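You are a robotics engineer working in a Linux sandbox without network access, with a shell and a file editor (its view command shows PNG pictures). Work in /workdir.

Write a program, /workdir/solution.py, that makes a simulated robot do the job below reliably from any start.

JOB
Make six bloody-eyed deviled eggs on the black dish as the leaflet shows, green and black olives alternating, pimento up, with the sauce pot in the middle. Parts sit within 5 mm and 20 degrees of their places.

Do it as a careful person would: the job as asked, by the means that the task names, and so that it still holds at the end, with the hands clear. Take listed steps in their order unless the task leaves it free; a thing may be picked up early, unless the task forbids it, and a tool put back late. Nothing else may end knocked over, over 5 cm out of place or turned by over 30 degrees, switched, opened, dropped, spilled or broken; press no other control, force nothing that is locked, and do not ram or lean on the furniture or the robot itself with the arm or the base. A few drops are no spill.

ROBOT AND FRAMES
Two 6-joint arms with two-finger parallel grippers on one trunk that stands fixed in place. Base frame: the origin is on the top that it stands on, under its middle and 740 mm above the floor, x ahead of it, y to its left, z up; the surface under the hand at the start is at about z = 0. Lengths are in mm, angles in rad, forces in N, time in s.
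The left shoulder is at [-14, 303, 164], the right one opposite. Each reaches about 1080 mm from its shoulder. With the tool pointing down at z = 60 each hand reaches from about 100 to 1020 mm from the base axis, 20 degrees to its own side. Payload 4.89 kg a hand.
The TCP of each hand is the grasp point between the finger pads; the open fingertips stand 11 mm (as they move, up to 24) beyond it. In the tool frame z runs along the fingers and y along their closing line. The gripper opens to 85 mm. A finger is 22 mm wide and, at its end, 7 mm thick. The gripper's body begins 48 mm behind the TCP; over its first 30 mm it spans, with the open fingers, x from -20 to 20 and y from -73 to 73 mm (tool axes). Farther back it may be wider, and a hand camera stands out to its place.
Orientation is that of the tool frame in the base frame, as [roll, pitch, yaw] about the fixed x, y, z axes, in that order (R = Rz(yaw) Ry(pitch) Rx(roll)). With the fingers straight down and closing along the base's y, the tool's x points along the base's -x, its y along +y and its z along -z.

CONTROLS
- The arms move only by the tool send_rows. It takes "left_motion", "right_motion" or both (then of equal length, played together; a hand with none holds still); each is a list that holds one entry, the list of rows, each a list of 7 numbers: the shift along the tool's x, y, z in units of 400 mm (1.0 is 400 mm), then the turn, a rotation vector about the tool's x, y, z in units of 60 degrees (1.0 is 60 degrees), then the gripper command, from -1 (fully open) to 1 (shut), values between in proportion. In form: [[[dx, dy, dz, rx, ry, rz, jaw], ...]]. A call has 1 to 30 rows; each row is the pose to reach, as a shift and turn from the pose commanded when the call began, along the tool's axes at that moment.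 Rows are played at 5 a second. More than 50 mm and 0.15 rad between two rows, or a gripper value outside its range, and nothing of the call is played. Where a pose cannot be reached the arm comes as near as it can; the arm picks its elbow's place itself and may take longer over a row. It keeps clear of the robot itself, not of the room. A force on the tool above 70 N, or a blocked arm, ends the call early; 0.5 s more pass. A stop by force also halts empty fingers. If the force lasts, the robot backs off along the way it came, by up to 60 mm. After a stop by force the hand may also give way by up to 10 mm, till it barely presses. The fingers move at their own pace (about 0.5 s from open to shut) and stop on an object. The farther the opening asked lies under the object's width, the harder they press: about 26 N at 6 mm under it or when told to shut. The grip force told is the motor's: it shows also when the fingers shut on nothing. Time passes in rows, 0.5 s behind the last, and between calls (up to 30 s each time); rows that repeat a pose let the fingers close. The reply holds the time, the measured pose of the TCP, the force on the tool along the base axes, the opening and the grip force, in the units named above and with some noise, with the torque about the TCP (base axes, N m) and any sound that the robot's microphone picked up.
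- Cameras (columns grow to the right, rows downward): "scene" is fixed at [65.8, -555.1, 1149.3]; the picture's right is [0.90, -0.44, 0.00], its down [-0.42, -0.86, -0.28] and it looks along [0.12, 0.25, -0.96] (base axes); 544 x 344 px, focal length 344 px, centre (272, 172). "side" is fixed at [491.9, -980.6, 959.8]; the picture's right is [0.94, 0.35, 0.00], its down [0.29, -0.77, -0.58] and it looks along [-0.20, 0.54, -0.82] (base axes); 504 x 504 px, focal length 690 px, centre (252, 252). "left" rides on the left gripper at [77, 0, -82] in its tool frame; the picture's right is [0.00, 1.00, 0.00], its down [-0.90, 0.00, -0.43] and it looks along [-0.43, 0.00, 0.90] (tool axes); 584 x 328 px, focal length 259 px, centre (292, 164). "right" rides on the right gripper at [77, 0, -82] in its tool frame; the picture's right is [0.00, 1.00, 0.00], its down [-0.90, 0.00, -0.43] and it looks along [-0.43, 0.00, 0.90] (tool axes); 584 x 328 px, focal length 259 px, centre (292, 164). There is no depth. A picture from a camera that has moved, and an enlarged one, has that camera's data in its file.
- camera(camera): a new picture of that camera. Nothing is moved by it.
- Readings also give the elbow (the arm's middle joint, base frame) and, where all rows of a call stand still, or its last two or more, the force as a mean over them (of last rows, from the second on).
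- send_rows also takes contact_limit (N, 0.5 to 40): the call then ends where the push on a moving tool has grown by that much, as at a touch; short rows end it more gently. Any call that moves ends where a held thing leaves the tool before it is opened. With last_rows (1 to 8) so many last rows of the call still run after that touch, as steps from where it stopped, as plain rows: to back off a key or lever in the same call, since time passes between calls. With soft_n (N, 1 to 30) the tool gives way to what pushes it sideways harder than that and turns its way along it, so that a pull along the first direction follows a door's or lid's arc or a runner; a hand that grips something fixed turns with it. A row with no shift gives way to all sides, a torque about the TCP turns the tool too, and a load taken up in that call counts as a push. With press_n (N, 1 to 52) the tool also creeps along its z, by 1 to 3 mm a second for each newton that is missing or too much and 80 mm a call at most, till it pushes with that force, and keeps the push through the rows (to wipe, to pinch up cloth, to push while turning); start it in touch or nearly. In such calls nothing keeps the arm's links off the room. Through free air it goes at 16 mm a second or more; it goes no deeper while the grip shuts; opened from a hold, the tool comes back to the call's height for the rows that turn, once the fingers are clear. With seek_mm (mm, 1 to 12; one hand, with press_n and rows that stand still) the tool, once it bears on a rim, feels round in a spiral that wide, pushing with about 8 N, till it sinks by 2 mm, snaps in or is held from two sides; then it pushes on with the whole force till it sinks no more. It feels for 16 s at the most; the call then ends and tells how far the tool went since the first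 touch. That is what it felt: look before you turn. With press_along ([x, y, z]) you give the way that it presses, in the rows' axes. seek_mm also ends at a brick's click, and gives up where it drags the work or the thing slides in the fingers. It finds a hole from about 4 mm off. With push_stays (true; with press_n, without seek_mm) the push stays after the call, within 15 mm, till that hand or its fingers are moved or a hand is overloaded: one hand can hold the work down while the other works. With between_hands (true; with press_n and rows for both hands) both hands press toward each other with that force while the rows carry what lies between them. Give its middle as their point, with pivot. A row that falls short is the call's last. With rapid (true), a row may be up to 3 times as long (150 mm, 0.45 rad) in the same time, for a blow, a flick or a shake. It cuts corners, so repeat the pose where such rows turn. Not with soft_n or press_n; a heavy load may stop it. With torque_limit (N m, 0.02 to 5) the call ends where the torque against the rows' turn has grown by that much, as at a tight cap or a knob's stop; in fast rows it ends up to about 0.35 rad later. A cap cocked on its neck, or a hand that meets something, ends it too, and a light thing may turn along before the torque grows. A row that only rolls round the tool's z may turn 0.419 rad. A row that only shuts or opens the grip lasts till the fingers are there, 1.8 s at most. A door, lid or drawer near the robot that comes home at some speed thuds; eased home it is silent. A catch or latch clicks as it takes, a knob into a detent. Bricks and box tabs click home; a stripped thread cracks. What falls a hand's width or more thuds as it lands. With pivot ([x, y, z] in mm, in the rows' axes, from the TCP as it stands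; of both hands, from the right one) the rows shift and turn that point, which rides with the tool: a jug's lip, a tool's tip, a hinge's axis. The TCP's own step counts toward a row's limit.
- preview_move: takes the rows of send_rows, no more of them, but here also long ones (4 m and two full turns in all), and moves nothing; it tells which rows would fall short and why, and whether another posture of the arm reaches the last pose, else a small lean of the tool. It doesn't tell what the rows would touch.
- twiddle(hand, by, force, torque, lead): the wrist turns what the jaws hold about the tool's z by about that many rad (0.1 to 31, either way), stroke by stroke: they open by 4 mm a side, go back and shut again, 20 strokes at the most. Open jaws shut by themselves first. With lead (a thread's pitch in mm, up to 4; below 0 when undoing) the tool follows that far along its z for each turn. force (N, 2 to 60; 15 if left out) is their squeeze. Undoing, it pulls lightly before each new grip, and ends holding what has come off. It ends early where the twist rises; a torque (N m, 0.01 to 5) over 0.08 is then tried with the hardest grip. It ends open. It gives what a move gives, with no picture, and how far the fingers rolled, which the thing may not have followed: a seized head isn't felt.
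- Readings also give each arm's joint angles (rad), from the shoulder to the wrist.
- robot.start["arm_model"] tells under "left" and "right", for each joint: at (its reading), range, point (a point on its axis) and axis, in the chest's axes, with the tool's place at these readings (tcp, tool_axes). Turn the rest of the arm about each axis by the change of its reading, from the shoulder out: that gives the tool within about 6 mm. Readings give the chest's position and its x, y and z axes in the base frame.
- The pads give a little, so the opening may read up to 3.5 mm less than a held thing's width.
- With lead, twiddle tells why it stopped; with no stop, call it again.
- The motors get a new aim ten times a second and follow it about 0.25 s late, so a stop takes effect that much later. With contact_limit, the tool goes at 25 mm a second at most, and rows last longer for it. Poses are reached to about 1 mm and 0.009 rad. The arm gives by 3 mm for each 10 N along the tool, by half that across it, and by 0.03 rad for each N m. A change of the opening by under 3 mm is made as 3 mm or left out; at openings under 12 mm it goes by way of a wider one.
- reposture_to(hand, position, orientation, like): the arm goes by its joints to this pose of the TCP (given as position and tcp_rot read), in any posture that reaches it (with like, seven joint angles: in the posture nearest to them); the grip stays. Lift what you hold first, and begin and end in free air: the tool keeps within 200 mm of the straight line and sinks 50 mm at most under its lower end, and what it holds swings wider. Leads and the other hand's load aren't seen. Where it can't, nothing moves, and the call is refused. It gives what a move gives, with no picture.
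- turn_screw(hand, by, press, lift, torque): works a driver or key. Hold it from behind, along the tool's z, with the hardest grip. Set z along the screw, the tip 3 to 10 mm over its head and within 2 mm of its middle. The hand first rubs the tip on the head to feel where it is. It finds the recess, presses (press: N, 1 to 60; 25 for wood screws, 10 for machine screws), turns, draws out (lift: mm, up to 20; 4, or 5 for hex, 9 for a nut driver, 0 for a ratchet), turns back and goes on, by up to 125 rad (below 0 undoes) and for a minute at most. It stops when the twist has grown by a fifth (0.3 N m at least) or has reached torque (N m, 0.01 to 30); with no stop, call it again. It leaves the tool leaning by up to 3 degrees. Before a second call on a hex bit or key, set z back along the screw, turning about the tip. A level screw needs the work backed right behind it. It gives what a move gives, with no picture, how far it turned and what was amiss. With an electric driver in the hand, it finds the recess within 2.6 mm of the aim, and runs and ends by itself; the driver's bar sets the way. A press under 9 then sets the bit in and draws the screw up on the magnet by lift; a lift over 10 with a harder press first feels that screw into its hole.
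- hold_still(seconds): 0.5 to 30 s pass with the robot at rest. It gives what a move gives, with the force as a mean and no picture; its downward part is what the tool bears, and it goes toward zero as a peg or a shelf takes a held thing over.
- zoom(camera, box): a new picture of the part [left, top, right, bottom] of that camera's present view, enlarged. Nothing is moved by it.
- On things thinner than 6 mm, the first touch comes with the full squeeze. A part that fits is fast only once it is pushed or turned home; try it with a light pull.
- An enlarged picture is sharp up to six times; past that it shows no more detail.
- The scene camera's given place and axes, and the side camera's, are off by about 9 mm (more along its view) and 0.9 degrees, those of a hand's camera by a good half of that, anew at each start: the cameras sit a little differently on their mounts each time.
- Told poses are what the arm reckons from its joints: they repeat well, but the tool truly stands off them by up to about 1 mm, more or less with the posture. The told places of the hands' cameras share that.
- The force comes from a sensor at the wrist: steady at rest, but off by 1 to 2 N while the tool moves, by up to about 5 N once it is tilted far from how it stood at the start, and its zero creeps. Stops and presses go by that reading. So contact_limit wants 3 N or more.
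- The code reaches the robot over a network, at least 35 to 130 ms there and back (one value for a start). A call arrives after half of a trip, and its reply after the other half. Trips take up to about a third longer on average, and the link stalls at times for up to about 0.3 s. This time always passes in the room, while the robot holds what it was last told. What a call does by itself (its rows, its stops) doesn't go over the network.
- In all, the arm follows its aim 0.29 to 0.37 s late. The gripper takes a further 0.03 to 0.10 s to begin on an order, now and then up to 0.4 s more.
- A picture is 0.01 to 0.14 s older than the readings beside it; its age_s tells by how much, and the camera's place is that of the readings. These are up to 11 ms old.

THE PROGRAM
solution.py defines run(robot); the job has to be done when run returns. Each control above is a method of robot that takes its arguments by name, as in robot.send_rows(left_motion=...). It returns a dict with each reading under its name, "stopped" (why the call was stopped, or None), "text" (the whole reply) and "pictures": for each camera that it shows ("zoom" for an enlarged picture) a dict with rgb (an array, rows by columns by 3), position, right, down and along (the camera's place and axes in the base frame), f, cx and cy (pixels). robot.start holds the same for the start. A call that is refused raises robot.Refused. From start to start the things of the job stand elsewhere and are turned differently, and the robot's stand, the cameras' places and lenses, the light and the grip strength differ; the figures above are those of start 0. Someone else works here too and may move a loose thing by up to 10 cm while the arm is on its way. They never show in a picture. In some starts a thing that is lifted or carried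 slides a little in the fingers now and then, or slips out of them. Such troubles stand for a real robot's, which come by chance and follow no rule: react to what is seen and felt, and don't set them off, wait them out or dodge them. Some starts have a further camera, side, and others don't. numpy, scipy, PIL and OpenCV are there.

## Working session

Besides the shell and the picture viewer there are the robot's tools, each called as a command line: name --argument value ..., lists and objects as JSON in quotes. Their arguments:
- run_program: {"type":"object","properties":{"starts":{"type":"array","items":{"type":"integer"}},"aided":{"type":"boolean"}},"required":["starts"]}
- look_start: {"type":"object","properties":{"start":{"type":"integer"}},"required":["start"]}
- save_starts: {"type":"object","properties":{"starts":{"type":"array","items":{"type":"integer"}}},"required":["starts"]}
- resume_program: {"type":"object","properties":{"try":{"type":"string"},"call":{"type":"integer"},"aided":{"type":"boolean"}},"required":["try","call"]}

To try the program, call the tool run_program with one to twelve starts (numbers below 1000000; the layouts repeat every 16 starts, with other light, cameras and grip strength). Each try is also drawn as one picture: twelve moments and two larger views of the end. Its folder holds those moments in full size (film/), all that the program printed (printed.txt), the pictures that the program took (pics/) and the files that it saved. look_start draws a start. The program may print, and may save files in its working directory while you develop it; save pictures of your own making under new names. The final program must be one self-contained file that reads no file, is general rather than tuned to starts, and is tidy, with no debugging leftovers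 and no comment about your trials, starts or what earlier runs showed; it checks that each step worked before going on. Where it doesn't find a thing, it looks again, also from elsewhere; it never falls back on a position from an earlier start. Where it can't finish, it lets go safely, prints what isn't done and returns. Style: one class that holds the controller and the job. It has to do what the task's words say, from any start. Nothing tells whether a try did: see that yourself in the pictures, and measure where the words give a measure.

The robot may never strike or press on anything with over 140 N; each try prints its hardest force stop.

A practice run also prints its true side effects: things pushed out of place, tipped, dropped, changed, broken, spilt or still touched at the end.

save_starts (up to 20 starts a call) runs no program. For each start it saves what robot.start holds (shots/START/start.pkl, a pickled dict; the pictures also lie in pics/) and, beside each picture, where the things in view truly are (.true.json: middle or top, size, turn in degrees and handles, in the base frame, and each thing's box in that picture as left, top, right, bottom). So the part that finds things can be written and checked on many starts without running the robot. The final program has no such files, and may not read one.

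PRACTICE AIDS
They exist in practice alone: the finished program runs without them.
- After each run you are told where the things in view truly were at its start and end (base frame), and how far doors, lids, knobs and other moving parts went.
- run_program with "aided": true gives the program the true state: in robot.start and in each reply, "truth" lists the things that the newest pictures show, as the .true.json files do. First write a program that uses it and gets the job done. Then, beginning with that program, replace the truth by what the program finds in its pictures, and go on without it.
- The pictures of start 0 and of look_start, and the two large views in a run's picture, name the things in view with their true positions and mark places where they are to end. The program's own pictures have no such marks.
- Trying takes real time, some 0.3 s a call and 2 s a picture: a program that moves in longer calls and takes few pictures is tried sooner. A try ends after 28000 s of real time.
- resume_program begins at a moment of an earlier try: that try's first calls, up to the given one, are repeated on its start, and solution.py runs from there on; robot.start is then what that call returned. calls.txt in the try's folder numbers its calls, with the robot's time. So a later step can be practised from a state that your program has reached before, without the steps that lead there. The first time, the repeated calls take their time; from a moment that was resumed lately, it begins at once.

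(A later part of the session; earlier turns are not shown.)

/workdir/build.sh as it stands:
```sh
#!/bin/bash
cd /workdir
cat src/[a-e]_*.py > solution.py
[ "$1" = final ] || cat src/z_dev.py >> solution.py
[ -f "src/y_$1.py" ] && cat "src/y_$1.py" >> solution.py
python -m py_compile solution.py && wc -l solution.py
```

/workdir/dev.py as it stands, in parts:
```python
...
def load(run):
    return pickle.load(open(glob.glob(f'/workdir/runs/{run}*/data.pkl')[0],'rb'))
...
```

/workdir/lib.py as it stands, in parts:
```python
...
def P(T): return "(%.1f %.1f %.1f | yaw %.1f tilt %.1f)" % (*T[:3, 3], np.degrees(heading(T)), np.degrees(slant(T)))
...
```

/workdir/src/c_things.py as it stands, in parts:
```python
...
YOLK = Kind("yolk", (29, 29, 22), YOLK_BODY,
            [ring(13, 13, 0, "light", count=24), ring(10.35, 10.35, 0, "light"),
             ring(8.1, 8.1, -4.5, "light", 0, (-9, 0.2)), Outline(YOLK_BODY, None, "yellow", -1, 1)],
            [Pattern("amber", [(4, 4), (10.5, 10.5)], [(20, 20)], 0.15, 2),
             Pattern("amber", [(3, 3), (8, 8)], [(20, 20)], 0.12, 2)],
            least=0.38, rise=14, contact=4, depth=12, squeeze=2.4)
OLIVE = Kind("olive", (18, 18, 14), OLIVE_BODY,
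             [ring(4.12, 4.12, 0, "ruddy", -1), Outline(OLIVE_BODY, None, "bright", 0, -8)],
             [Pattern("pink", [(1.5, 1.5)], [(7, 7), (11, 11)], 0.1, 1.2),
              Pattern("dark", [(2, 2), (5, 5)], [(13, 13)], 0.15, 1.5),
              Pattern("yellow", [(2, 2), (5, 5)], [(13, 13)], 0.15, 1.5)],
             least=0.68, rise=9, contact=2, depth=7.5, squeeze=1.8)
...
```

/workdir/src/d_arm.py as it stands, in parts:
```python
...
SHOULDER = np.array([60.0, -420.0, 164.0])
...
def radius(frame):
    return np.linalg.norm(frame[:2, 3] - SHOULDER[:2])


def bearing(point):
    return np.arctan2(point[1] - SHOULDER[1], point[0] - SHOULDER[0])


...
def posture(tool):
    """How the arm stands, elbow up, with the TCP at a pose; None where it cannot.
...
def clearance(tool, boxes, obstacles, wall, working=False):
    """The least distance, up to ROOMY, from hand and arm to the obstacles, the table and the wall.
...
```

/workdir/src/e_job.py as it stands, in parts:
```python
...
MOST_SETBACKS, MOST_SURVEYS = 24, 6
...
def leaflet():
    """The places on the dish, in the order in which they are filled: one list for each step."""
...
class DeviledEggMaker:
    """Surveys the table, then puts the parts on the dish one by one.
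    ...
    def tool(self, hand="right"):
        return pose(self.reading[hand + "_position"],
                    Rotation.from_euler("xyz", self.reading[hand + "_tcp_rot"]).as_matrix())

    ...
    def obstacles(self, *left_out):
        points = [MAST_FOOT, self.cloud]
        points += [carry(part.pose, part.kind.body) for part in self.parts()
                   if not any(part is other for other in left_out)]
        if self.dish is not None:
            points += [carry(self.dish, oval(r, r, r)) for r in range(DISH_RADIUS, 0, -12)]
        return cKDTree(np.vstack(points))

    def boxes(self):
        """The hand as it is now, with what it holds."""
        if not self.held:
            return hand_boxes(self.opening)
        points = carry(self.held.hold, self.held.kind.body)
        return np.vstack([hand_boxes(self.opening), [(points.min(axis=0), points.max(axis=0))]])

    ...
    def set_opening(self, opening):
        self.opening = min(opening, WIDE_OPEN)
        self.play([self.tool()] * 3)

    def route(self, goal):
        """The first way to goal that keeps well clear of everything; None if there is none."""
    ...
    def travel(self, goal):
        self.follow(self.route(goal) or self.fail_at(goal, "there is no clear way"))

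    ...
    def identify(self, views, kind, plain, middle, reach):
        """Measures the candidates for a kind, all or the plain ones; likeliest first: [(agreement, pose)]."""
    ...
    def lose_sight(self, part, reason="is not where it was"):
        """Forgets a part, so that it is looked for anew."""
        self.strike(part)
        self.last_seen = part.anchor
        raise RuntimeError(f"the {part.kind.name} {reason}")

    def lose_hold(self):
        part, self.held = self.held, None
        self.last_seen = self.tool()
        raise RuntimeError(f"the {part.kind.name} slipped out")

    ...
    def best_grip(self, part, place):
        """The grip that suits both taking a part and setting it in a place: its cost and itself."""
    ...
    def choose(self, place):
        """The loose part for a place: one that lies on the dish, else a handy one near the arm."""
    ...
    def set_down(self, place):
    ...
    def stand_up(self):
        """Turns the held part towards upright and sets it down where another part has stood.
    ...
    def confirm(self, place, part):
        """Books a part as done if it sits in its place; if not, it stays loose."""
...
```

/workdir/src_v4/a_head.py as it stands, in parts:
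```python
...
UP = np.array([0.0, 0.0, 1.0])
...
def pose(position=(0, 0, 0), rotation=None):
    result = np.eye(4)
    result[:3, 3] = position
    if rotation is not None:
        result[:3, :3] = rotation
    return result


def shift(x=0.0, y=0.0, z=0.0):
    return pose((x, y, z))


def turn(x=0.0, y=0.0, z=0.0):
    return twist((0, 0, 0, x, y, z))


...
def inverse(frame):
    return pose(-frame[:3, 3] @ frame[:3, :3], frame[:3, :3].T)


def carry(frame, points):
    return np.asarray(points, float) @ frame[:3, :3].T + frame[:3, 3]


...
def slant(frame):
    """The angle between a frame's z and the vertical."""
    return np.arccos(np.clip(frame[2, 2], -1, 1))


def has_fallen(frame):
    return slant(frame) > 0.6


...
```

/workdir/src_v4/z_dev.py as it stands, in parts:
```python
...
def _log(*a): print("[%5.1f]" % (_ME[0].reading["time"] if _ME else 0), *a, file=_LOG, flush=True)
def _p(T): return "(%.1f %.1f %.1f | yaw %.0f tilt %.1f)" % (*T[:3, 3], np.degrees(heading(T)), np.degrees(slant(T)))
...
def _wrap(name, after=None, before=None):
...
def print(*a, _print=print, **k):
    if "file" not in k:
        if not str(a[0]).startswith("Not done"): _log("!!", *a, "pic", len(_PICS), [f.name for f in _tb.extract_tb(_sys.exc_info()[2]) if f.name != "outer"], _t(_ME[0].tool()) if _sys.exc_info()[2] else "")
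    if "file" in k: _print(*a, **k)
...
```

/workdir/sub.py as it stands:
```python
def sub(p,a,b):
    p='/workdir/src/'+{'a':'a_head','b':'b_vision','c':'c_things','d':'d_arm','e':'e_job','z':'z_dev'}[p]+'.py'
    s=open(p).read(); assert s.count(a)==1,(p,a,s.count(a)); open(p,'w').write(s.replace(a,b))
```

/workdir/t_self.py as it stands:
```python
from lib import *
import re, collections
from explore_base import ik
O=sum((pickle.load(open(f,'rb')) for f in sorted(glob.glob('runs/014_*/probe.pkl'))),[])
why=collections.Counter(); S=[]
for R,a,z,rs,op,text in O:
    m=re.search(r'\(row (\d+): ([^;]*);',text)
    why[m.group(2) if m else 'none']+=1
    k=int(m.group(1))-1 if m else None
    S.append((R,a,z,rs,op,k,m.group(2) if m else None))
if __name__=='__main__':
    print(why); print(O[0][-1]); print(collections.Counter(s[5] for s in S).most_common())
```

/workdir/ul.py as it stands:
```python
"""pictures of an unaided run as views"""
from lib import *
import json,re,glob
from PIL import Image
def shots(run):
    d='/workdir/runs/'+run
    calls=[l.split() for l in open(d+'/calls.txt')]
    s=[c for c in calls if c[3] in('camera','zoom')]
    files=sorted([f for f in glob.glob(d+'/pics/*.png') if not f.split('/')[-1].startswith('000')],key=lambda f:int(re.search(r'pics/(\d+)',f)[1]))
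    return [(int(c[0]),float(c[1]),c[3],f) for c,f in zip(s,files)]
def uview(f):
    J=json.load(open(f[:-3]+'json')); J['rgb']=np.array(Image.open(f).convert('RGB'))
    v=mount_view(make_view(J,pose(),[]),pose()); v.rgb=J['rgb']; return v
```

```bash
cd /workdir; cp -r src src_v5; grep -h "examine" runs/0[23]*/log.txt | awk -F'tilt ' '{split($2,a,")"); if (a[1]>35) print}' | cut -c1-150 | head -40; ls shots | head -30; ls shots/5 shots/5/pics; python - <<'E'
import json,glob
f=glob.glob('/workdir/shots/5/pics/*scene*.true.json')[0]
print(open(f).read()[:900])
E
```

```text
[322.9] examine egg half  (403.1 156.6 20.2 | yaw 15 tilt 36.5) 0.85   TRUE ? pic 82
[813.1] examine olive black (206.5 -400.3 49.3 | yaw 141 tilt 50.0) 0.71   TRUE err [-0.6  0.1 -1.2] yaw 42.0 tilt 55 black pic 217
[820.9] examine olive black (206.5 -400.4 49.2 | yaw 161 tilt 50.0) 0.70   TRUE err [-0.6  0.  -1.3] yaw 42.0 tilt 55 black pic 221
[492.7] examine yolk  (221.6 -556.0 19.7 | yaw 0 tilt 72.9) 0.95   TRUE err [-0.9  0.4 -0.5] yaw -68.0 tilt 70 yolk  pic 119
[668.2] examine yolk  (272.6 -612.3 19.4 | yaw 45 tilt 72.2) 0.90   TRUE ? pic 157
[805.8] examine olive green (327.6 -502.9 13.5 | yaw 27 tilt 80.3) 1.00   TRUE err [-0.7  0.2  0.4] yaw -148.0 tilt 79 green pic 187
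[1069.6] examine olive green (306.5 -250.9 20.0 | yaw -118 tilt 99.8) 0.58   TRUE ? pic 281
[1087.5] examine olive green (329.2 -231.0 29.1 | yaw -10 tilt 75.2) 0.59   TRUE ? pic 289
[1139.5] examine olive green (243.7 -373.3 29.2 | yaw -38 tilt 77.3) 0.66   TRUE ? pic 313
[1176.1] examine olive green (371.6 -551.9 13.7 | yaw -22 tilt 79.2) 0.99   TRUE err [0.1 0.1 0.4] yaw -27.0 tilt 79 green pic 329
[1315.3] examine olive black (329.0 -557.2 13.2 | yaw 38 tilt 78.8) 1.00   TRUE err [-0.3  0.2 -0.2] yaw -119.0 tilt 79 black pic 359
[1472.1] examine sauce pot  (445.3 -577.2 22.0 | yaw -81 tilt 85.3) 0.89  pic 397
[436.9] examine yolk  (172.9 -600.9 18.3 | yaw 143 tilt 66.4) 0.63   TRUE err [ 2.8  0.4 -3.1] yaw 167.0 tilt 50 yolk  pic 115
[458.4] examine yolk  (181.0 -603.9 10.8 | yaw -180 tilt 166.4) 0.67   TRUE err [0.5 1.6 4.5] yaw 167.0 tilt 50 yolk  pic 124
[635.4] examine yolk  (211.4 -675.2 10.2 | yaw -173 tilt 138.1) 0.77   TRUE ? pic 162
[659.5] examine yolk  (214.3 -681.2 11.7 | yaw -180 tilt 164.5) 0.79   TRUE ? pic 171
[684.1] examine yolk  (212.9 -680.6 9.5 | yaw 180 tilt 171.5) 0.66   TRUE ? pic 180
[711.9] examine yolk  (218.3 -155.0 24.4 | yaw 18 tilt 72.0) 0.99   TRUE err [-0.6 -0.3 -0. ] yaw 17.0 tilt 70 yolk  pic 189
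[786.9] examine yolk  (222.0 -679.6 18.1 | yaw 2 tilt 65.9) 0.75   TRUE ? pic 206
[804.3] examine yolk  (208.8 -683.8 24.3 | yaw -11 tilt 48.6) 0.76   TRUE ? pic 214
[831.1] examine yolk  (207.7 -684.2 24.1 | yaw -25 tilt 48.2) 0.69   TRUE ? pic 219
[911.5] examine olive green (267.1 -412.0 28.4 | yaw -27 tilt 79.6) 0.59   TRUE ? pic 236
[931.0] examine olive green (279.3 -280.0 26.9 | yaw -58 tilt 96.6) 0.70   TRUE ? pic 244
[952.4] !! Setback: the olive is not where it was pic 252 ['make', 'fill', 'examine', 'lose_sight'] (280.8 -380.7 67.9 | yaw -10 tilt 40)
[1027.0] examine olive green (298.2 -536.9 12.7 | yaw -32 tilt 82.7) 1.00   TRUE err [-1.2 -0.5 -0.2] yaw 115.0 tilt 79 green pic 284
[1117.2] examine olive green (343.7 -600.1 13.4 | yaw 42 tilt 79.0) 1.00   TRUE err [-1.3 -0.4  0.1] yaw -130.0 tilt 79 green pic 306
[1313.1] examine olive black (183.9 -321.6 27.0 | yaw 71 tilt 89.4) 0.59   TRUE err [-16.4   7.6 -17.1] yaw -68.0 tilt 2 green pic 368
[1332.0] examine olive black (348.5 -328.0 27.0 | yaw -36 tilt 86.1) 0.62   TRUE ? pic 376
[532.3] examine yolk  (220.1 -699.8 20.2 | yaw 1 tilt 69.5) 1.00   TRUE err [ 1.4 -0.  -0.6] yaw -110.0 tilt 70 yolk  pic 149
[657.7] examine olive green (331.0 -596.3 14.0 | yaw 36 tilt 75.4) 1.00   TRUE err [0.2 0.5 0.3] yaw -100.0 tilt 79 green pic 179
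[774.1] examine olive green (376.8 -649.8 15.7 | yaw 8 tilt 64.2) 0.98   TRUE err [0.4 0.3 0.6] yaw -173.0 tilt 64 green pic 209
[860.0] examine olive black (334.2 -650.2 14.2 | yaw 35 tilt 78.1) 1.00   TRUE err [0.1 0.4 0.8] yaw -121.0 tilt 79 black pic 231
[1012.9] examine sauce pot  (487.6 -679.3 23.2 | yaw -6 tilt 84.6) 0.90  pic 269
[1076.1] examine sauce pot  (365.9 -568.6 26.6 | yaw -61 tilt 84.8) 0.81  pic 283
[439.3] examine yolk  (221.3 -555.6 19.8 | yaw -0 tilt 72.5) 0.97   TRUE err [-0.2  0.3 -0.5] yaw -71.0 tilt 70 yolk  pic 107
[614.5] examine yolk  (278.8 -552.5 18.8 | yaw -44 tilt 72.0) 0.89   TRUE err [-0.5  0.  -1.6] yaw -25.0 tilt 70 yolk  pic 145
[760.8] examine olive green (329.7 -516.2 4.6 | yaw -180 tilt 178.8) 1.00   TRUE err [-0.2 -0.3  0.6] yaw -175.0 tilt 180 green pic 175
[881.8] examine olive green (281.2 -19.4 18.2 | yaw -154 tilt 78.8) 0.97   TRUE err [ 1.1  1.  -0.2] yaw -157.0 tilt 79 green pic 200
[1025.9] examine olive black (373.1 -503.3 13.2 | yaw 30 tilt 80.5) 1.00   TRUE ? pic 230
[1198.9] examine sauce pot  (469.0 -528.6 22.9 | yaw 23 tilt 81.7) 0.84  pic 269
0
1
10
11
12
13
14
15
2
3
4
5
6
7
8
9
shots/5:
pics
start.pkl

shots/5/pics:
000_left.json
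000_left.png
000_left.true.json
000_right.json
000_right.png
000_right.true.json
000_scene.json
000_scene.png
000_scene.true.json
000_side.json
000_side.png
000_side.true.json
{"time_s": 0.0, "things": [{"name": "deviled egg dish", "centre": [341.0, -159.0, 8.0], "size": [220.0, 220.0, 15.0], "yaw": 180.0, "tilt": 0, "foot_top_z": [0.0, 15.0], "box": [249, 139, 312, 196]}, {"name": "dyed egg half", "centre": [495.0, 149.0, 10.0], "size": [55.0, 42.0, 20.0], "yaw": -152.0, "tilt": 0, "foot_top_z": [0.0, 20.0], "box": [180, 139, 193, 151]}, {"name": "yolk ball", "centre": [185.0, -329.0, 15.0], "size": [29.0, 29.0, 22.0], "yaw": -89.0, "tilt": 0, "foot_top_z": [4.0, 26.0], "box": [338, 190, 348, 199]}, {"name": "green olive", "centre": [291.0, -333.0, 11.0], "size": [18.0, 18.0, 14.0], "yaw": -89.0, "tilt": 0, "foot_top_z": [4.0, 18.0]}, {"name": "dyed egg half", "centre": [118.0, -27.0, 10.0], "size": [55.0, 42.0, 20.0], "yaw": -64.0, "tilt": 0, "foot_top_z": [0.0, 20.0], "box": [248, 228, 265, 244]}, {"name": "yolk ball", "centre": [186.0, -391.0, 15.0], "size
```

```bash
cd /workdir; cat sub.py; cat > t_feas.py <<'E'
from lib import *
import json
def things(s):
    seen=[]
    for f in glob.glob(f'/workdir/shots/{s}/pics/*.true.json'):
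        for t in json.load(open(f))['things']:
            if not any(np.linalg.norm(np.subtract(t['centre'],o['centre']))<3 for o in seen): seen.append(t)
    return seen
rng=np.random.default_rng(0)
import collections
tot=collections.Counter()
for s in range(16):
    T=things(s)
    ys=[t for t in T if 'yolk' in t['name']]; os_=[t for t in T if 'olive' in t['name']]
    job=DeviledEggMaker.__new__(DeviledEggMaker); job.cloud=np.zeros((0,3)); job.wall=650; job.failed_poses=[]; job.held=None
    job.steps=leaflet(); job.places=[p for st in job.steps for p in st]
    d=[t for t in T if 'dish' in t['name']][0]; job.dish=shift(*d['centre'][:2],15)
    mk=lambda k,t: SimpleNamespace(kind=k,pose=shift(*t['centre'][:2],t['foot_top_z'][1]))
    ys=sorted([mk(YOLK,t) for t in ys],key=lambda p:radius(p.pose)); os_=sorted([mk(OLIVE,t) for t in os_],key=lambda p:radius(p.pose))
    line=[]
    for kind,L,rest,sl,st in((YOLK,ys,os_,70,1),(OLIVE,os_,[],79,2)):
      for i in range(min(2,len(L))):
        bad=0; n=12
        for _ in range(n):
            c=L[i].pose[:3,3]+np.r_[rng.uniform(-14,14,2),0]
            R=turn(z=rng.uniform(0,6.28))@turn(y=np.radians(sl))
            fr=pose(np.r_[c[:2],0])@R@shift(z=kind.size[2]/2); fr[2,3]+=4-carry(fr,kind.body)[:,2].min()
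            p=SimpleNamespace(kind=kind,pose=fr); job.loose=[p]+L[i+1:]+rest
            cost,g=job.best_grip(p,job.steps[st][0]); bad+=g is None
            tot[kind.name,None if g is None else int(round(np.degrees(np.arcsin(abs(g.tool[2,1])))/15))*15]+=1
        line.append('%s r%3.0f %d/%d'%(kind.name,radius(L[i].pose),bad,n))
    print(s,line,flush=True)
print(sorted(tot.items(),key=str))
E
time python t_feas.py
```

```text
def sub(p,a,b):
    p='/workdir/src/'+{'a':'a_head','b':'b_vision','c':'c_things','d':'d_arm','e':'e_job','z':'z_dev'}[p]+'.py'
    s=open(p).read(); assert s.count(a)==1,(p,a,s.count(a)); open(p,'w').write(s.replace(a,b))
0 ['yolk r169 5/12', 'yolk r205 0/12', 'olive r269 0/12', 'olive r292 0/12']
1 ['yolk r139 10/12', 'yolk r149 5/12', 'olive r244 0/12', 'olive r251 2/12']
2 ['yolk r146 7/12', 'yolk r154 9/12', 'olive r252 0/12', 'olive r256 2/12']
3 ['yolk r135 8/12', 'yolk r146 9/12', 'olive r241 0/12', 'olive r246 0/12']
4 ['yolk r127 11/12', 'yolk r150 9/12', 'olive r185 2/12', 'olive r228 1/12']
5 ['yolk r129 10/12', 'yolk r131 9/12', 'olive r234 0/12', 'olive r234 1/12']
6 ['yolk r172 4/12', 'yolk r218 0/12', 'olive r264 0/12', 'olive r294 0/12']
7 ['yolk r166 3/12', 'yolk r175 6/12', 'olive r271 0/12', 'olive r277 0/12']
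8 ['yolk r164 5/12', 'yolk r175 3/12', 'olive r270 0/12', 'olive r277 0/12']
9 ['yolk r230 0/12', 'yolk r248 0/12', 'olive r335 0/12', 'olive r347 1/12']
10 ['yolk r169 1/12', 'yolk r183 4/12', 'olive r275 0/12', 'olive r284 0/12']
11 ['yolk r230 0/12', 'yolk r273 0/12', 'olive r323 0/12', 'olive r353 0/12']
12 ['yolk r178 5/12', 'yolk r200 1/12', 'olive r283 0/12', 'olive r297 0/12']
13 ['yolk r242 0/12', 'yolk r272 0/12', 'olive r343 0/12', 'olive r364 0/12']
14 ['yolk r176 7/12', 'yolk r209 1/12', 'olive r278 0/12', 'olive r298 0/12']
15 ['yolk r211 1/12', 'yolk r254 0/12', 'olive r305 0/12', 'olive r333 0/12']
[(('olive', 0), 375), (('olive', None), 9), (('yolk', 0), 251), (('yolk', None), 133)]
real	0m24.549s
user	0m24.543s
sys	0m0.104s
```

```bash
cd /workdir; cat > ed2.py <<'E'
from sub import sub
sub('d','''    """The ways to hold a part that has fallen over; the nearer from its top, the less they cost."""
''','''    """The ways to hold a part that has fallen over; those by its sides and from its top cost least."""
''')
sub('d','''        grip.tool = as_upright @ grip.tool
        grip.cost = 0.5 * grip.cost + 5 * np.arccos(-grip.tool[2, 2])
    return [grip for grip in result if abs(grip.tool[2, 1]) < 0.1]
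''','''        tool = as_upright @ grip.tool
        middle, grip.width = between_pads(kind, inverse(tool))
        grip.tool = tool @ shift(y=middle)
        grip.cost = 0.5 * grip.cost + 5 * np.arccos(-tool[2, 2]) + 8 * abs(tool[2, 1])
    return result
''')
sub('d','''def needs_righting(part):''','''def between_pads(kind, hold):
    """The middle and the width of a part along the closing line; hold is its pose in the tool frame."""
    across = carry(hold, kind.body)[:, 1]
    return (across.min() + across.max()) / 2, np.ptp(across)


def needs_righting(part):''')
E
PYTHONPATH=. python ed2.py; time python t_feas.py
```

```text
0 ['yolk r169 0/12', 'yolk r205 0/12', 'olive r269 0/12', 'olive r292 0/12']
1 ['yolk r139 1/12', 'yolk r149 0/12', 'olive r244 0/12', 'olive r251 0/12']
2 ['yolk r146 0/12', 'yolk r154 0/12', 'olive r252 0/12', 'olive r256 0/12']
3 ['yolk r135 0/12', 'yolk r146 0/12', 'olive r241 0/12', 'olive r246 0/12']
4 ['yolk r127 7/12', 'yolk r150 0/12', 'olive r185 0/12', 'olive r228 0/12']
5 ['yolk r129 5/12', 'yolk r131 2/12', 'olive r234 0/12', 'olive r234 0/12']
6 ['yolk r172 0/12', 'yolk r218 0/12', 'olive r264 0/12', 'olive r294 0/12']
7 ['yolk r166 0/12', 'yolk r175 0/12', 'olive r271 0/12', 'olive r277 0/12']
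8 ['yolk r164 0/12', 'yolk r175 0/12', 'olive r270 0/12', 'olive r277 0/12']
9 ['yolk r230 0/12', 'yolk r248 0/12', 'olive r335 0/12', 'olive r347 0/12']
10 ['yolk r169 0/12', 'yolk r183 0/12', 'olive r275 0/12', 'olive r284 0/12']
11 ['yolk r230 0/12', 'yolk r273 0/12', 'olive r323 0/12', 'olive r353 0/12']
12 ['yolk r178 0/12', 'yolk r200 0/12', 'olive r283 0/12', 'olive r297 0/12']
13 ['yolk r242 0/12', 'yolk r272 0/12', 'olive r343 0/12', 'olive r364 0/12']
14 ['yolk r176 0/12', 'yolk r209 0/12', 'olive r278 0/12', 'olive r298 0/12']
15 ['yolk r211 0/12', 'yolk r254 0/12', 'olive r305 0/12', 'olive r333 0/12']
[(('olive', 0), 356), (('olive', 15), 18), (('olive', 30), 9), (('olive', 45), 1), (('yolk', 0), 230), (('yolk', 15), 53), (('yolk', 30), 41), (('yolk', 45), 22), (('yolk', 60), 20), (('yolk', 75), 3), (('yolk', None), 15)]
real	0m42.817s
user	0m42.944s
sys	0m0.052s
```

```bash
cd /workdir; cat > t_feas2.py <<'E'
from lib import *
job=DeviledEggMaker.__new__(DeviledEggMaker); job.cloud=np.zeros((0,3)); job.wall=650; job.failed_poses=[]; job.held=None
job.steps=leaflet(); job.places=[p for st in job.steps for p in st]
job.dish=shift(341,-159,15)
kind=YOLK
for b in (-0.35,0.2,0.7):
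  for r in (112,116,120,124,128,132):
    c=SHOULDER[:2]+r*np.array([np.cos(b),np.sin(b)]); out=''
    for sl,h in [(0,0)]+[(70,h) for h in np.arange(0,6.28,0.5236)]:
        fr=pose(np.r_[c,0])@turn(z=b+h)@turn(y=np.radians(sl))@shift(z=kind.size[2]/2); fr[2,3]+=4-carry(fr,kind.body)[:,2].min()
        p=SimpleNamespace(kind=kind,pose=fr); job.loose=[p]
        cost,g=job.best_grip(p,job.steps[1][0]); out+=' %4s'%('-' if g is None else '%.0f'%cost)
    print(b,r,out)
E
python t_feas2.py; sed -n 1,60p t_self6.py
```

```text
-0.35 112     -    -    -    -    -    -    -    -    -    -    -    -    -
-0.35 116     -    8    8    -    -    -    -    -    -    -    -    -    -
-0.35 120     -    6    6   11    -    -    -    -    -    -    -    -   11
-0.35 124     2    4    5   10   14   19    -    -    -    -   19   14    9
-0.35 128     2    3    5   10   14   16   17    -    -   16   16   12    7
-0.35 132     1    3    4    8   13   15   15   13   13   15   15   10    5
0.2 112     -    -    -    -    -    -    -    -    -    -    -    -    -
0.2 116     -    8    8    -    -    -    -    -    -    -    -    -    -
0.2 120     -    6    6   11    -    -    -    -    -    -    -    -   11
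0.2 124     2    4    5   10   14   19    -    -    -    -   19   14    9
0.2 128     2    3    5   10   14   16   17    -    -   16   16   12    7
0.2 132     1    3    4    8   13   15   15   13   13   15   15   10    5
0.7 112     -    -    -    -    -    -    -    -    -    -    -    -    -
0.7 116     -    8    8    -    -    -    -    -    -    -    -    -    -
0.7 120     -    6    6   11    -    -    -    -    -    -    -    -   11
0.7 124     2    4    5   10   14   19    -    -    -    -   19   14    9
0.7 128     2    3    5   10   14   16   17    -    -   16   16   12    7
0.7 132     1    3    4    8   13   15   15   13   13   15   15   10    5
from t_self import *
L=[]
for R,a,z,rs,op,k,why in S:
    P_=lambda q: shift(60+q*np.cos(a),-420+q*np.sin(a),z)@R
    if why and k>=4:
        ok=[q for q in range(rs[k]-30,rs[0],2) if posture(P_(q))]
        if ok: L.append((ok[0]-rs[k],z)); 
        if ok and ok[0]-rs[k]<-2: 
            from t_self5 import feats
            print(ok[0]-rs[k],why[:12],feats(P_(rs[k]+5),85))
L=np.array(L); print(len(L),np.percentile(L[:,0],[0,1,2,5,25,50,75,95,100]))
t=time.time(); T=shift(400,-400,50)@downward(0,0)
for _ in range(1000): posture(T)
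print(time.time()-t)
for p,y,l in (((167,-295.5,178.8),104,11),((91.6,-556.6,81),-35,40),((90,-553.3,83.3),-47,34)):
    T=pose(p)@downward(np.radians(y),np.radians(l)); a=posture(T); print(a and (a.spare,a.roll))
```

```bash
cd /workdir; cat > ed3.py <<'E'
from sub import sub
sub('e','''        part.hold[1, 3] = 0
''','''        part.hold[1, 3] -= between_pads(kind, part.hold)[0]
''')
sub('e','''        for _ in range(5):
            self.set_opening(opening)''','''        for _ in range(9 if needs_righting(part) else 5):
            self.set_opening(opening)''')
sub('e','''        If that leaves it lying, there should be room to take it from the other side next.
''','''        If that leaves it lying, there should be room to take it from the other sides next.
''')
sub('e','''                costs += np.roll(costs, 10).clip(0, 4) * (slant(setting @ part.hold) > 0.4)
''','''                if slant(setting @ part.hold) > 0.4:
                    costs += sum(np.roll(costs, steps).clip(0, 4) for steps in (5, 10, 15))
''')
sub('e','''            self.stand_up()
        else:
            self.set_down(place)
            self.confirm(place, part)
''','''            self.stand_up()
            raise RuntimeError(f"the {part.kind.name} had fallen over")
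        self.set_down(place)
        self.confirm(place, part)
''')
sub('e','MOST_SETBACKS, MOST_SURVEYS = 24, 6','MOST_SETBACKS, MOST_SURVEYS = 36, 6')
E
PYTHONPATH=. python ed3.py; cat > t_f2.py <<'E'
from ul import *
S=shots('035_start7013')
V={s[0]:uview(s[3]) for s in S if 268<s[0]<330}
job=DeviledEggMaker.__new__(DeviledEggMaker); job.cloud=np.zeros((0,3)); job.wall=650; job.failed_poses=[]; job.held=None; job.mirages=[]
job.steps=leaflet(); job.places=[p for st in job.steps for p in st]; job.dish=shift(341,-159,15); job.loose=[]
ks=sorted(V)
for a in range(0,len(ks)-3,4):
    vs=[V[k] for k in ks[a:a+4]]
    for plain in (True,False):
        print(ks[a:a+4],plain,[('%.2f'%g,P(f)) for g,f in job.identify(vs,YOLK,plain,np.array([190,-460.]),40)])
E
python t_f2.py
```

```text
[271, 273, 275, 277] True [('0.48', '(191.8 -466.7 21.1 | yaw 0.0 tilt 0.0)')]
[271, 273, 275, 277] False [('0.80', '(194.2 -476.4 18.4 | yaw 4.8 tilt 72.0)')]
[279, 281, 283, 285] True [('0.49', '(194.3 -465.9 20.6 | yaw -0.8 tilt 0.0)')]
[279, 281, 283, 285] False [('0.81', '(195.0 -476.2 13.5 | yaw 2.6 tilt 71.0)')]
[288, 290, 292, 294] True [('0.48', '(193.3 -469.5 25.4 | yaw -0.0 tilt 0.0)')]
[288, 290, 292, 294] False [('0.79', '(195.0 -477.8 18.1 | yaw 12.4 tilt 71.2)')]
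[296, 298, 300, 302] True [('0.41', '(194.4 -464.5 28.9 | yaw -2.5 tilt 0.0)')]
[296, 298, 300, 302] False [('0.60', '(193.8 -478.2 14.7 | yaw 12.2 tilt 71.5)')]
[305, 307, 309, 311] True [('0.47', '(192.6 -466.0 17.6 | yaw -0.0 tilt 0.0)')]
[305, 307, 309, 311] False [('0.80', '(193.5 -476.4 12.2 | yaw 0.4 tilt 69.1)')]
[313, 315, 317, 319] True [('0.47', '(191.2 -468.4 26.3 | yaw -0.3 tilt 0.0)')]
[313, 315, 317, 319] False [('0.75', '(195.5 -477.5 16.6 | yaw 3.8 tilt 71.1)')]
[322, 324, 326, 328] True [('0.48', '(194.1 -467.0 17.0 | yaw -0.0 tilt 0.0)')]
[322, 324, 326, 328] False [('0.84', '(196.6 -476.8 12.7 | yaw 15.1 tilt 74.3)')]
```

```bash
cd /workdir; cat > ed4.py <<'E'
from sub import sub
sub('e','''        return self.lose_sight(part, "cannot be gripped")
''','''        if self.choose(place) is part:
            self.lose_sight(part, "cannot be gripped")
        raise RuntimeError(f"the {part.kind.name} cannot be gripped yet")
''')
E
PYTHONPATH=. python ed4.py
cat > src/y_tip.py <<'E'


_COUNT = {}
_pick = DeviledEggMaker.pick
def _pick2(self, part, grip, views):
    _pick(self, part, grip, views)
    if has_fallen(part.pose): return
    n = _COUNT[part.kind.name] = _COUNT.get(part.kind.name, 0) + 1
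    if n not in {"yolk": (1, 3, 5), "olive": (1,), "sauce pot": (), "egg half": ()}[part.kind.name]: return
    tool = self.tool(); c = (tool @ part.hold)[:3, 3]; obstacles = self.obstacles()
    # lay it on its side with the top pointing sideways, near the arm's base
    rng = np.random.default_rng(int(abs(c[0] * 100)))
    b = bearing(c)
    for angle, out, up, yaw, sign in itertools.product((1.25, 1.1, 0.95), (0, 10, 25, 45), (-35, -20, 0), rng.permutation((0, 0.4, -0.4, 0.8, -0.8, 1.2, -1.2, 1.6, -1.6)), (1, -1)):
        goal = pose(c + up * UP + out * np.array([np.cos(b), np.sin(b), 0])) @ turn(z=yaw) @ turn(*(sign * angle * tool[:3, 1])) @ pose(-c) @ tool
        if clearance(goal, self.boxes(), obstacles, self.wall) > 6 and posture(shift(z=60) @ goal) and self.route(goal):
            self.travel(goal)
            self.held = None
            self.set_opening(grip.width + 11)
            self.held = part
            _log("SABOTAGE", part.kind.name, angle, out, up, yaw, sign)
            self.lose_hold()
DeviledEggMaker.pick = _pick2
_fg = fallen_grips
def fallen_grips(kind, frame):
    # the first attempt on each part is forced to be one along or askew to its axis
    r = _fg(kind, frame)
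    if _FORCE[0]:
        lo = (0.95, 0.6, 0.4, 0.85)[sum(_COUNT.values()) % 4]
        for g in r: g.cost += 30 * (abs(g.tool[2, 1]) < lo * np.sin(slant(frame)))
    return r
_FORCE = [False]
_wrap("lose_hold", None, lambda s: _FORCE.__setitem__(0, True))
_wrap("stand_up", lambda s, r: (_FORCE.__setitem__(0, False), _log("STOOD", _p(s.loose[-1].pose), "pic", len(_PICS))))
_wrap("pick", None, lambda s, p, g, *a: has_fallen(p.pose) and _log("  FALLEN grip, closing line off by %.0f" % np.degrees(np.arcsin(abs(g.tool[2, 1])))))
E
./build.sh
```

```text
1632 solution.py
```

run_program --starts '[7013]' --aided true

```text
start 7013: the program ran to its end; ended at 736 s after 546 calls; force stops 0; side effects: none; picture: runs/036_start7013/film.png
truly, at the start (base frame, mm): deviled egg dish middle [341.0, -159.0, 8.0], turned 180.0 degrees; dyed egg half middle [495.0, 149.0, 10.0], turned -152.0 degrees; yolk ball middle [185.0, -329.0, 15.0], turned -89.0 degrees; green olive middle [291.0, -333.0, 11.0], turned -89.0 degrees; dyed egg half middle [118.0, -27.0, 10.0], turned -64.0 degrees; yolk ball middle [186.0, -391.0, 15.0], turned -89.0 degrees; black olive middle [292.0, -389.0, 11.0], turned -89.0 degrees; dyed egg half middle [177.0, -204.0, 10.0], turned 7.0 degrees; yolk ball middle [187.0, -453.0, 15.0], turned -89.0 degrees; green olive middle [339.0, -444.0, 11.0], turned -89.0 degrees; dyed egg half middle [114.0, -121.0, 10.0], turned 26.0 degrees; yolk ball middle [243.0, -328.0, 15.0], turned -89.0 degrees; black olive middle [293.0, -445.0, 11.0], turned -89.0 degrees; dyed egg half middle [319.0, 145.0, 19.0], turned 33.0 degrees; yolk ball middle [244.0, -390.0, 15.0], turned -89.0 degrees; green olive middle [338.0, -388.0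, 11.0], turned -89.0 degrees
truly, at the end (base frame, mm): deviled egg dish middle [341.0, -159.0, 8.0], turned 180.0 degrees; dyed egg half middle [410.0, -158.0, 18.0], turned 0.0 degrees; yolk ball middle [375.0, -219.0, 30.0], turned -120.0 degrees; green olive middle [306.0, -217.0, 44.0], turned -60.0 degrees; dyed egg half middle [376.0, -100.0, 18.0], turned 60.0 degrees; yolk ball middle [307.0, -217.0, 30.0], turned -59.0 degrees; black olive middle [375.0, -218.0, 44.0], turned -45.0 degrees; dyed egg half middle [307.0, -98.0, 18.0], turned 120.0 degrees; yolk ball middle [273.0, -158.0, 31.0], turned -14.0 degrees; green olive middle [409.0, -158.0, 44.0], turned -29.0 degrees; dyed egg half middle [273.0, -158.0, 18.0], turned 0.0 degrees; yolk ball middle [376.0, -100.0, 30.0], turned -90.0 degrees; black olive middle [274.0, -157.0, 44.0], turned 9.0 degrees; dyed egg half middle [307.0, -217.0, 18.0], turned 60.0 degrees; yolk ball middle [307.0, -98.0, 31.0], turned -74.0 degrees; green olive middle [307.0, -98.0, 44.0], turned -29.0 degrees
placed 19 setbacks 0
```

```bash
cd /workdir; ./build.sh tip; cat show.sh
```

```text
1667 solution.py
#!/bin/bash
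# show.sh run: the lines round troubles
grep -E "${2:-!!|SABOT|STOOD|searched|lose_sight|tilt [5-9][0-9]\.|tilt 1[0-9][0-9]\.[0-9]\) [01]|INSPECTED|END|Trace|Error|STOP}" runs/$1/log.txt | sed "s/'make', //; s/Setback: //; s/\.0\b//g; s/| yaw/y/g" | cut -c1-${3:-170}
```

run_program --starts '[501,500,499,497,498,510]' --aided true

```text
start 501: the program ran to its end; ended at 1145 s after 843 calls; force stops 0; side effects: none; picture: runs/037_start501/film.png
truly, at the start (base frame, mm): deviled egg dish middle [341.0, -159.0, 8.0], turned 180.0 degrees; dyed egg half middle [495.0, 149.0, 10.0], turned -152.0 degrees; yolk ball middle [185.0, -329.0, 15.0], turned -89.0 degrees; green olive middle [291.0, -333.0, 11.0], turned -89.0 degrees; dyed egg half middle [118.0, -27.0, 10.0], turned -64.0 degrees; yolk ball middle [186.0, -391.0, 15.0], turned -89.0 degrees; black olive middle [292.0, -389.0, 11.0], turned -89.0 degrees; dyed egg half middle [177.0, -204.0, 10.0], turned 7.0 degrees; yolk ball middle [187.0, -453.0, 15.0], turned -89.0 degrees; green olive middle [339.0, -445.0, 11.0], turned -89.0 degrees; dyed egg half middle [114.0, -121.0, 10.0], turned 26.0 degrees; yolk ball middle [243.0, -328.0, 15.0], turned -89.0 degrees; black olive middle [293.0, -445.0, 11.0], turned -89.0 degrees; dyed egg half middle [319.0, 145.0, 19.0], turned 33.0 degrees; yolk ball middle [244.0, -390.0, 15.0], turned -89.0 degrees; green olive middle [338.0, -389.0, 11.0], turned -89.0 degrees
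truly, at the end (base frame, mm): deviled egg dish middle [341.0, -159.0, 8.0], turned 180.0 degrees; dyed egg half middle [409.0, -161.0, 18.0], turned 0.0 degrees; yolk ball middle [376.0, -101.0, 30.0], turned 2.0 degrees; green olive middle [409.0, -161.0, 44.0], turned -152.0 degrees; dyed egg half middle [376.0, -101.0, 18.0], turned 61.0 degrees; yolk ball middle [306.0, -218.0, 31.0], turned -44.0 degrees; black olive middle [275.0, -161.0, 44.0], turned 45.0 degrees; dyed egg half middle [308.0, -101.0, 18.0], turned 120.0 degrees; yolk ball middle [274.0, -159.0, 30.0], turned -12.0 degrees; green olive middle [308.0, -101.0, 44.0], turned -15.0 degrees; dyed egg half middle [274.0, -159.0, 18.0], turned -1.0 degrees; yolk ball middle [308.0, -101.0, 30.0], turned -59.0 degrees; black olive middle [374.0, -220.0, 44.0], turned -45.0 degrees; dyed egg half middle [306.0, -218.0, 18.0], turned 59.0 degrees; yolk ball middle [375.0, -219.0, 30.0], turned -30.0 degrees; green olive middle [306.0, -220.0, 44.0], turned -29.0 degrees
placed 19 setbacks 11

start 500: the program ran to its end; ended at 1677 s after 1186 calls; force stops 0; side effects: dk yellow cap tipped; dk yellow cap was pushed out of place; picture: runs/037_start500/film.png
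truly, at the start (base frame, mm): deviled egg dish middle [341.0, -346.0, 8.0], turned -88.0 degrees; dyed egg half middle [92.0, -147.0, 10.0], turned -176.0 degrees; yolk ball middle [87.0, -544.0, 15.0], turned -89.0 degrees; green olive middle [193.0, -548.0, 11.0], turned -89.0 degrees; dyed egg half middle [74.0, -224.0, 10.0], turned -23.0 degrees; yolk ball middle [89.0, -606.0, 15.0], turned -89.0 degrees; black olive middle [195.0, -604.0, 11.0], turned -89.0 degrees; dyed egg half middle [122.0, -31.0, 10.0], turned -56.0 degrees; yolk ball middle [90.0, -668.0, 15.0], turned -89.0 degrees; green olive middle [242.0, -659.0, 11.0], turned -89.0 degrees; dyed egg half middle [411.0, -87.0, 19.0], turned -160.0 degrees; yolk ball middle [145.0, -543.0, 15.0], turned -89.0 degrees; black olive middle [196.0, -660.0, 11.0], turned -89.0 degrees; dyed egg half middle [302.0, -66.0, 19.0], turned 66.0 degrees; yolk ball middle [147.0, -605.0, 15.0], turned -89.0 degrees; green olive middle [241.0, -603.0, 11.0], turned -89.0 degrees
truly, at the end (base frame, mm): deviled egg dish middle [341.0, -346.0, 8.0], turned -88.0 degrees; dyed egg half middle [338.0, -278.0, 18.0], turned -87.0 degrees; yolk ball middle [284.0, -383.0, 30.0], turned -6.0 degrees; green olive middle [193.0, -548.0, 11.0], turned -89.0 degrees; dyed egg half middle [344.0, -415.0, 18.0], turned -88.0 degrees; yolk ball middle [430.0, -186.0, 20.0], turned -141.0 degrees; black olive middle [195.0, -604.0, 11.0], turned -89.0 degrees; dyed egg half middle [402.0, -378.0, 18.0], turned -28.0 degrees; yolk ball middle [402.0, -378.0, 30.0], turned 179.0 degrees; green olive middle [242.0, -659.0, 11.0], turned -89.0 degrees; dyed egg half middle [399.0, -310.0, 18.0], turned -148.0 degrees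; yolk ball middle [282.0, -315.0, 31.0], turned -9.0 degrees; black olive middle [196.0, -660.0, 11.0], turned -89.0 degrees; dyed egg half middle [284.0, -383.0, 18.0], turned 32.0 degrees; yolk ball middle [344.0, -415.0, 30.0], turned -52.0 degrees; green olive middle [241.0, -603.0, 11.0], turned -89.0 degrees
placed 11 setbacks 36

start 499: the program ran to its end; ended at 969 s after 683 calls; force stops 0; side effects: none; picture: runs/037_start499/film.png
truly, at the start (base frame, mm): deviled egg dish middle [297.0, -159.0, 8.0], turned -90.0 degrees; dyed egg half middle [402.0, 114.0, 19.0], turned -27.0 degrees; yolk ball middle [188.0, -341.0, 15.0], turned -85.0 degrees; green olive middle [294.0, -337.0, 11.0], turned -85.0 degrees; dyed egg half middle [93.0, -205.0, 10.0], turned 154.0 degrees; yolk ball middle [194.0, -403.0, 15.0], turned -85.0 degrees; black olive middle [299.0, -393.0, 11.0], turned -85.0 degrees; dyed egg half middle [315.0, 141.0, 19.0], turned -106.0 degrees; yolk ball middle [199.0, -465.0, 15.0], turned -85.0 degrees; green olive middle [350.0, -444.0, 11.0], turned -85.0 degrees; dyed egg half middle [301.0, -10.0, 19.0], turned -4.0 degrees; yolk ball middle [245.0, -336.0, 15.0], turned -85.0 degrees; black olive middle [304.0, -449.0, 11.0], turned -85.0 degrees; dyed egg half middle [10.0, -105.0, 10.0], turned 170.0 degrees; yolk ball middle [251.0, -397.0, 15.0], turned -85.0 degrees; green olive middle [345.0, -389.0, 11.0], turned -85.0 degrees
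truly, at the end (base frame, mm): deviled egg dish middle [297.0, -159.0, 8.0], turned -90.0 degrees; dyed egg half middle [356.0, -193.0, 18.0], turned -30.0 degrees; yolk ball middle [238.0, -125.0, 30.0], turned -55.0 degrees; green olive middle [296.0, -91.0, 44.0], turned -116.0 degrees; dyed egg half middle [356.0, -125.0, 18.0], turned -150.0 degrees; yolk ball middle [238.0, -193.0, 30.0], turned -27.0 degrees; black olive middle [297.0, -227.0, 44.0], turned -40.0 degrees; dyed egg half middle [238.0, -193.0, 18.0], turned -149.0 degrees; yolk ball middle [298.0, -227.0, 30.0], turned -41.0 degrees; green olive middle [356.0, -192.0, 44.0], turned -56.0 degrees; dyed egg half middle [298.0, -227.0, 18.0], turned 90.0 degrees; yolk ball middle [296.0, -91.0, 30.0], turned -100.0 degrees; black olive middle [238.0, -124.0, 44.0], turned 66.0 degrees; dyed egg half middle [296.0, -91.0, 18.0], turned 90.0 degrees; yolk ball middle [356.0, -193.0, 30.0], turned -85.0 degrees; green olive middle [238.0, -193.0, 44.0], turned -39.0 degrees
placed 19 setbacks 5

start 497: the program ran to its end; ended at 1323 s after 911 calls; force stops 0; side effects: none; picture: runs/037_start497/film.png
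truly, at the start (base frame, mm): deviled egg dish middle [362.0, -116.0, 8.0], turned -95.0 degrees; dyed egg half middle [322.0, 109.0, 19.0], turned 46.0 degrees; yolk ball middle [192.0, -294.0, 15.0], turned -87.0 degrees; green olive middle [298.0, -294.0, 11.0], turned -87.0 degrees; dyed egg half middle [177.0, -202.0, 10.0], turned -31.0 degrees; yolk ball middle [195.0, -356.0, 15.0], turned -87.0 degrees; black olive middle [301.0, -350.0, 11.0], turned -87.0 degrees; dyed egg half middle [606.0, 139.0, 10.0], turned -36.0 degrees; green olive middle [350.0, -403.0, 11.0], turned -87.0 degrees; dyed egg half middle [157.0, -43.0, 10.0], turned -10.0 degrees; yolk ball middle [250.0, -290.0, 15.0], turned -87.0 degrees; black olive middle [304.0, -406.0, 11.0], turned -87.0 degrees; dyed egg half middle [451.0, 105.0, 19.0], turned 78.0 degrees; yolk ball middle [253.0, -352.0, 15.0], turned -87.0 degrees; green olive middle [347.0, -347.0, 11.0], turned -87.0 degrees; dyed egg half middle [131.0, 115.0, 10.0], turned 17.0 degrees
truly, at the end (base frame, mm): deviled egg dish middle [362.0, -116.0, 8.0], turned -95.0 degrees; dyed egg half middle [300.0, -144.0, 18.0], turned 25.0 degrees; yolk ball middle [368.0, -47.0, 31.0], turned -142.0 degrees; green olive middle [307.0, -77.0, 44.0], turned -80.0 degrees; dyed egg half middle [368.0, -47.0, 18.0], turned -96.0 degrees; yolk ball middle [300.0, -144.0, 30.0], turned -63.0 degrees; black olive middle [418.0, -156.0, 44.0], turned -64.0 degrees; dyed egg half middle [425.0, -87.0, 18.0], turned 28.0 degrees; yolk ball middle [417.0, -155.0, 30.0], turned 93.0 degrees; green olive middle [356.0, -182.0, 44.0], turned -128.0 degrees; dyed egg half middle [355.0, -183.0, 18.0], turned -96.0 degrees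; yolk ball middle [307.0, -77.0, 30.0], turned -62.0 degrees; black olive middle [300.0, -144.0, 44.0], turned -32.0 degrees; dyed egg half middle [417.0, -155.0, 18.0], turned -34.0 degrees; yolk ball middle [425.0, -87.0, 31.0], turned -50.0 degrees; green olive middle [426.0, -87.0, 44.0], turned -26.0 degrees
placed 19 setbacks 15

start 498: the program ran to its end; ended at 1335 s after 987 calls; force stops 0; side effects: none; picture: runs/037_start498/film.png
truly, at the start (base frame, mm): deviled egg dish middle [286.0, -174.0, 8.0], turned -91.0 degrees; dyed egg half middle [229.0, 55.0, 19.0], turned 54.0 degrees; yolk ball middle [203.0, -343.0, 15.0], turned -88.0 degrees; green olive middle [309.0, -345.0, 11.0], turned -88.0 degrees; dyed egg half middle [394.0, 11.0, 19.0], turned 92.0 degrees; yolk ball middle [205.0, -405.0, 15.0], turned -88.0 degrees; black olive middle [311.0, -401.0, 11.0], turned -88.0 degrees; dyed egg half middle [325.0, 95.0, 19.0], turned 23.0 degrees; yolk ball middle [207.0, -467.0, 15.0], turned -88.0 degrees; green olive middle [359.0, -455.0, 11.0], turned -88.0 degrees; dyed egg half middle [56.0, -116.0, 10.0], turned -102.0 degrees; yolk ball middle [261.0, -341.0, 15.0], turned -88.0 degrees; black olive middle [313.0, -457.0, 11.0], turned -88.0 degrees; dyed egg half middle [111.0, -19.0, 10.0], turned 0.0 degrees; yolk ball middle [263.0, -403.0, 15.0], turned -88.0 degrees; green olive middle [357.0, -399.0, 11.0], turned -88.0 degrees
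truly, at the end (base frame, mm): deviled egg dish middle [286.0, -174.0, 8.0], turned -91.0 degrees; dyed egg half middle [229.0, -139.0, 18.0], turned 149.0 degrees; yolk ball middle [346.0, -141.0, 31.0], turned -50.0 degrees; green olive middle [287.0, -106.0, 44.0], turned -122.0 degrees; dyed egg half middle [286.0, -242.0, 18.0], turned 89.0 degrees; yolk ball middle [288.0, -106.0, 30.0], turned -25.0 degrees; black olive middle [286.0, -243.0, 44.0], turned -43.0 degrees; dyed egg half middle [345.0, -210.0, 18.0], turned -31.0 degrees; yolk ball middle [227.0, -208.0, 31.0], turned -44.0 degrees; green olive middle [345.0, -210.0, 44.0], turned -30.0 degrees; dyed egg half middle [227.0, -208.0, 18.0], turned -151.0 degrees; yolk ball middle [229.0, -139.0, 31.0], turned -44.0 degrees; black olive middle [229.0, -140.0, 44.0], turned -15.0 degrees; dyed egg half middle [346.0, -141.0, 18.0], turned -151.0 degrees; yolk ball middle [286.0, -242.0, 30.0], turned -60.0 degrees; green olive middle [228.0, -209.0, 44.0], turned 0.0 degrees
placed 19 setbacks 19

start 510: the program ran to its end; ended at 1339 s after 900 calls; force stops 0; side effects: none; picture: runs/037_start510/film.png
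truly, at the start (base frame, mm): deviled egg dish middle [324.0, -323.0, 8.0], turned -91.0 degrees; dyed egg half middle [455.0, -32.0, 19.0], turned -45.0 degrees; yolk ball middle [220.0, -493.0, 15.0], turned -90.0 degrees; green olive middle [326.0, -500.0, 11.0], turned -90.0 degrees; dyed egg half middle [79.0, -206.0, 10.0], turned -155.0 degrees; yolk ball middle [219.0, -555.0, 15.0], turned -90.0 degrees; black olive middle [325.0, -556.0, 11.0], turned -90.0 degrees; dyed egg half middle [283.0, -22.0, 19.0], turned 127.0 degrees; yolk ball middle [219.0, -617.0, 15.0], turned -90.0 degrees; green olive middle [371.0, -612.0, 11.0], turned -90.0 degrees; dyed egg half middle [361.0, -142.0, 19.0], turned -67.0 degrees; yolk ball middle [278.0, -494.0, 15.0], turned -90.0 degrees; black olive middle [325.0, -612.0, 11.0], turned -90.0 degrees; dyed egg half middle [124.0, -14.0, 10.0], turned 165.0 degrees; yolk ball middle [277.0, -556.0, 15.0], turned -90.0 degrees; green olive middle [371.0, -556.0, 11.0], turned -90.0 degrees
truly, at the end (base frame, mm): deviled egg dish middle [324.0, -323.0, 8.0], turned -91.0 degrees; dyed egg half middle [265.0, -290.0, 18.0], turned 149.0 degrees; yolk ball middle [325.0, -254.0, 31.0], turned -77.0 degrees; green olive middle [383.0, -358.0, 44.0], turned 38.0 degrees; dyed egg half middle [323.0, -392.0, 18.0], turned 89.0 degrees; yolk ball middle [265.0, -356.0, 31.0], turned -46.0 degrees; black olive middle [265.0, -290.0, 44.0], turned 14.0 degrees; dyed egg half middle [325.0, -254.0, 18.0], turned 89.0 degrees; yolk ball middle [265.0, -290.0, 30.0], turned -31.0 degrees; green olive middle [325.0, -254.0, 44.0], turned -31.0 degrees; dyed egg half middle [265.0, -356.0, 18.0], turned -151.0 degrees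; yolk ball middle [383.0, -289.0, 30.0], turned -126.0 degrees; black olive middle [382.0, -290.0, 44.0], turned -1.0 degrees; dyed egg half middle [382.0, -358.0, 18.0], turned 150.0 degrees; yolk ball middle [382.0, -358.0, 30.0], turned 88.0 degrees; green olive middle [267.0, -356.0, 44.0], turned -61.0 degrees
placed 19 setbacks 15
```

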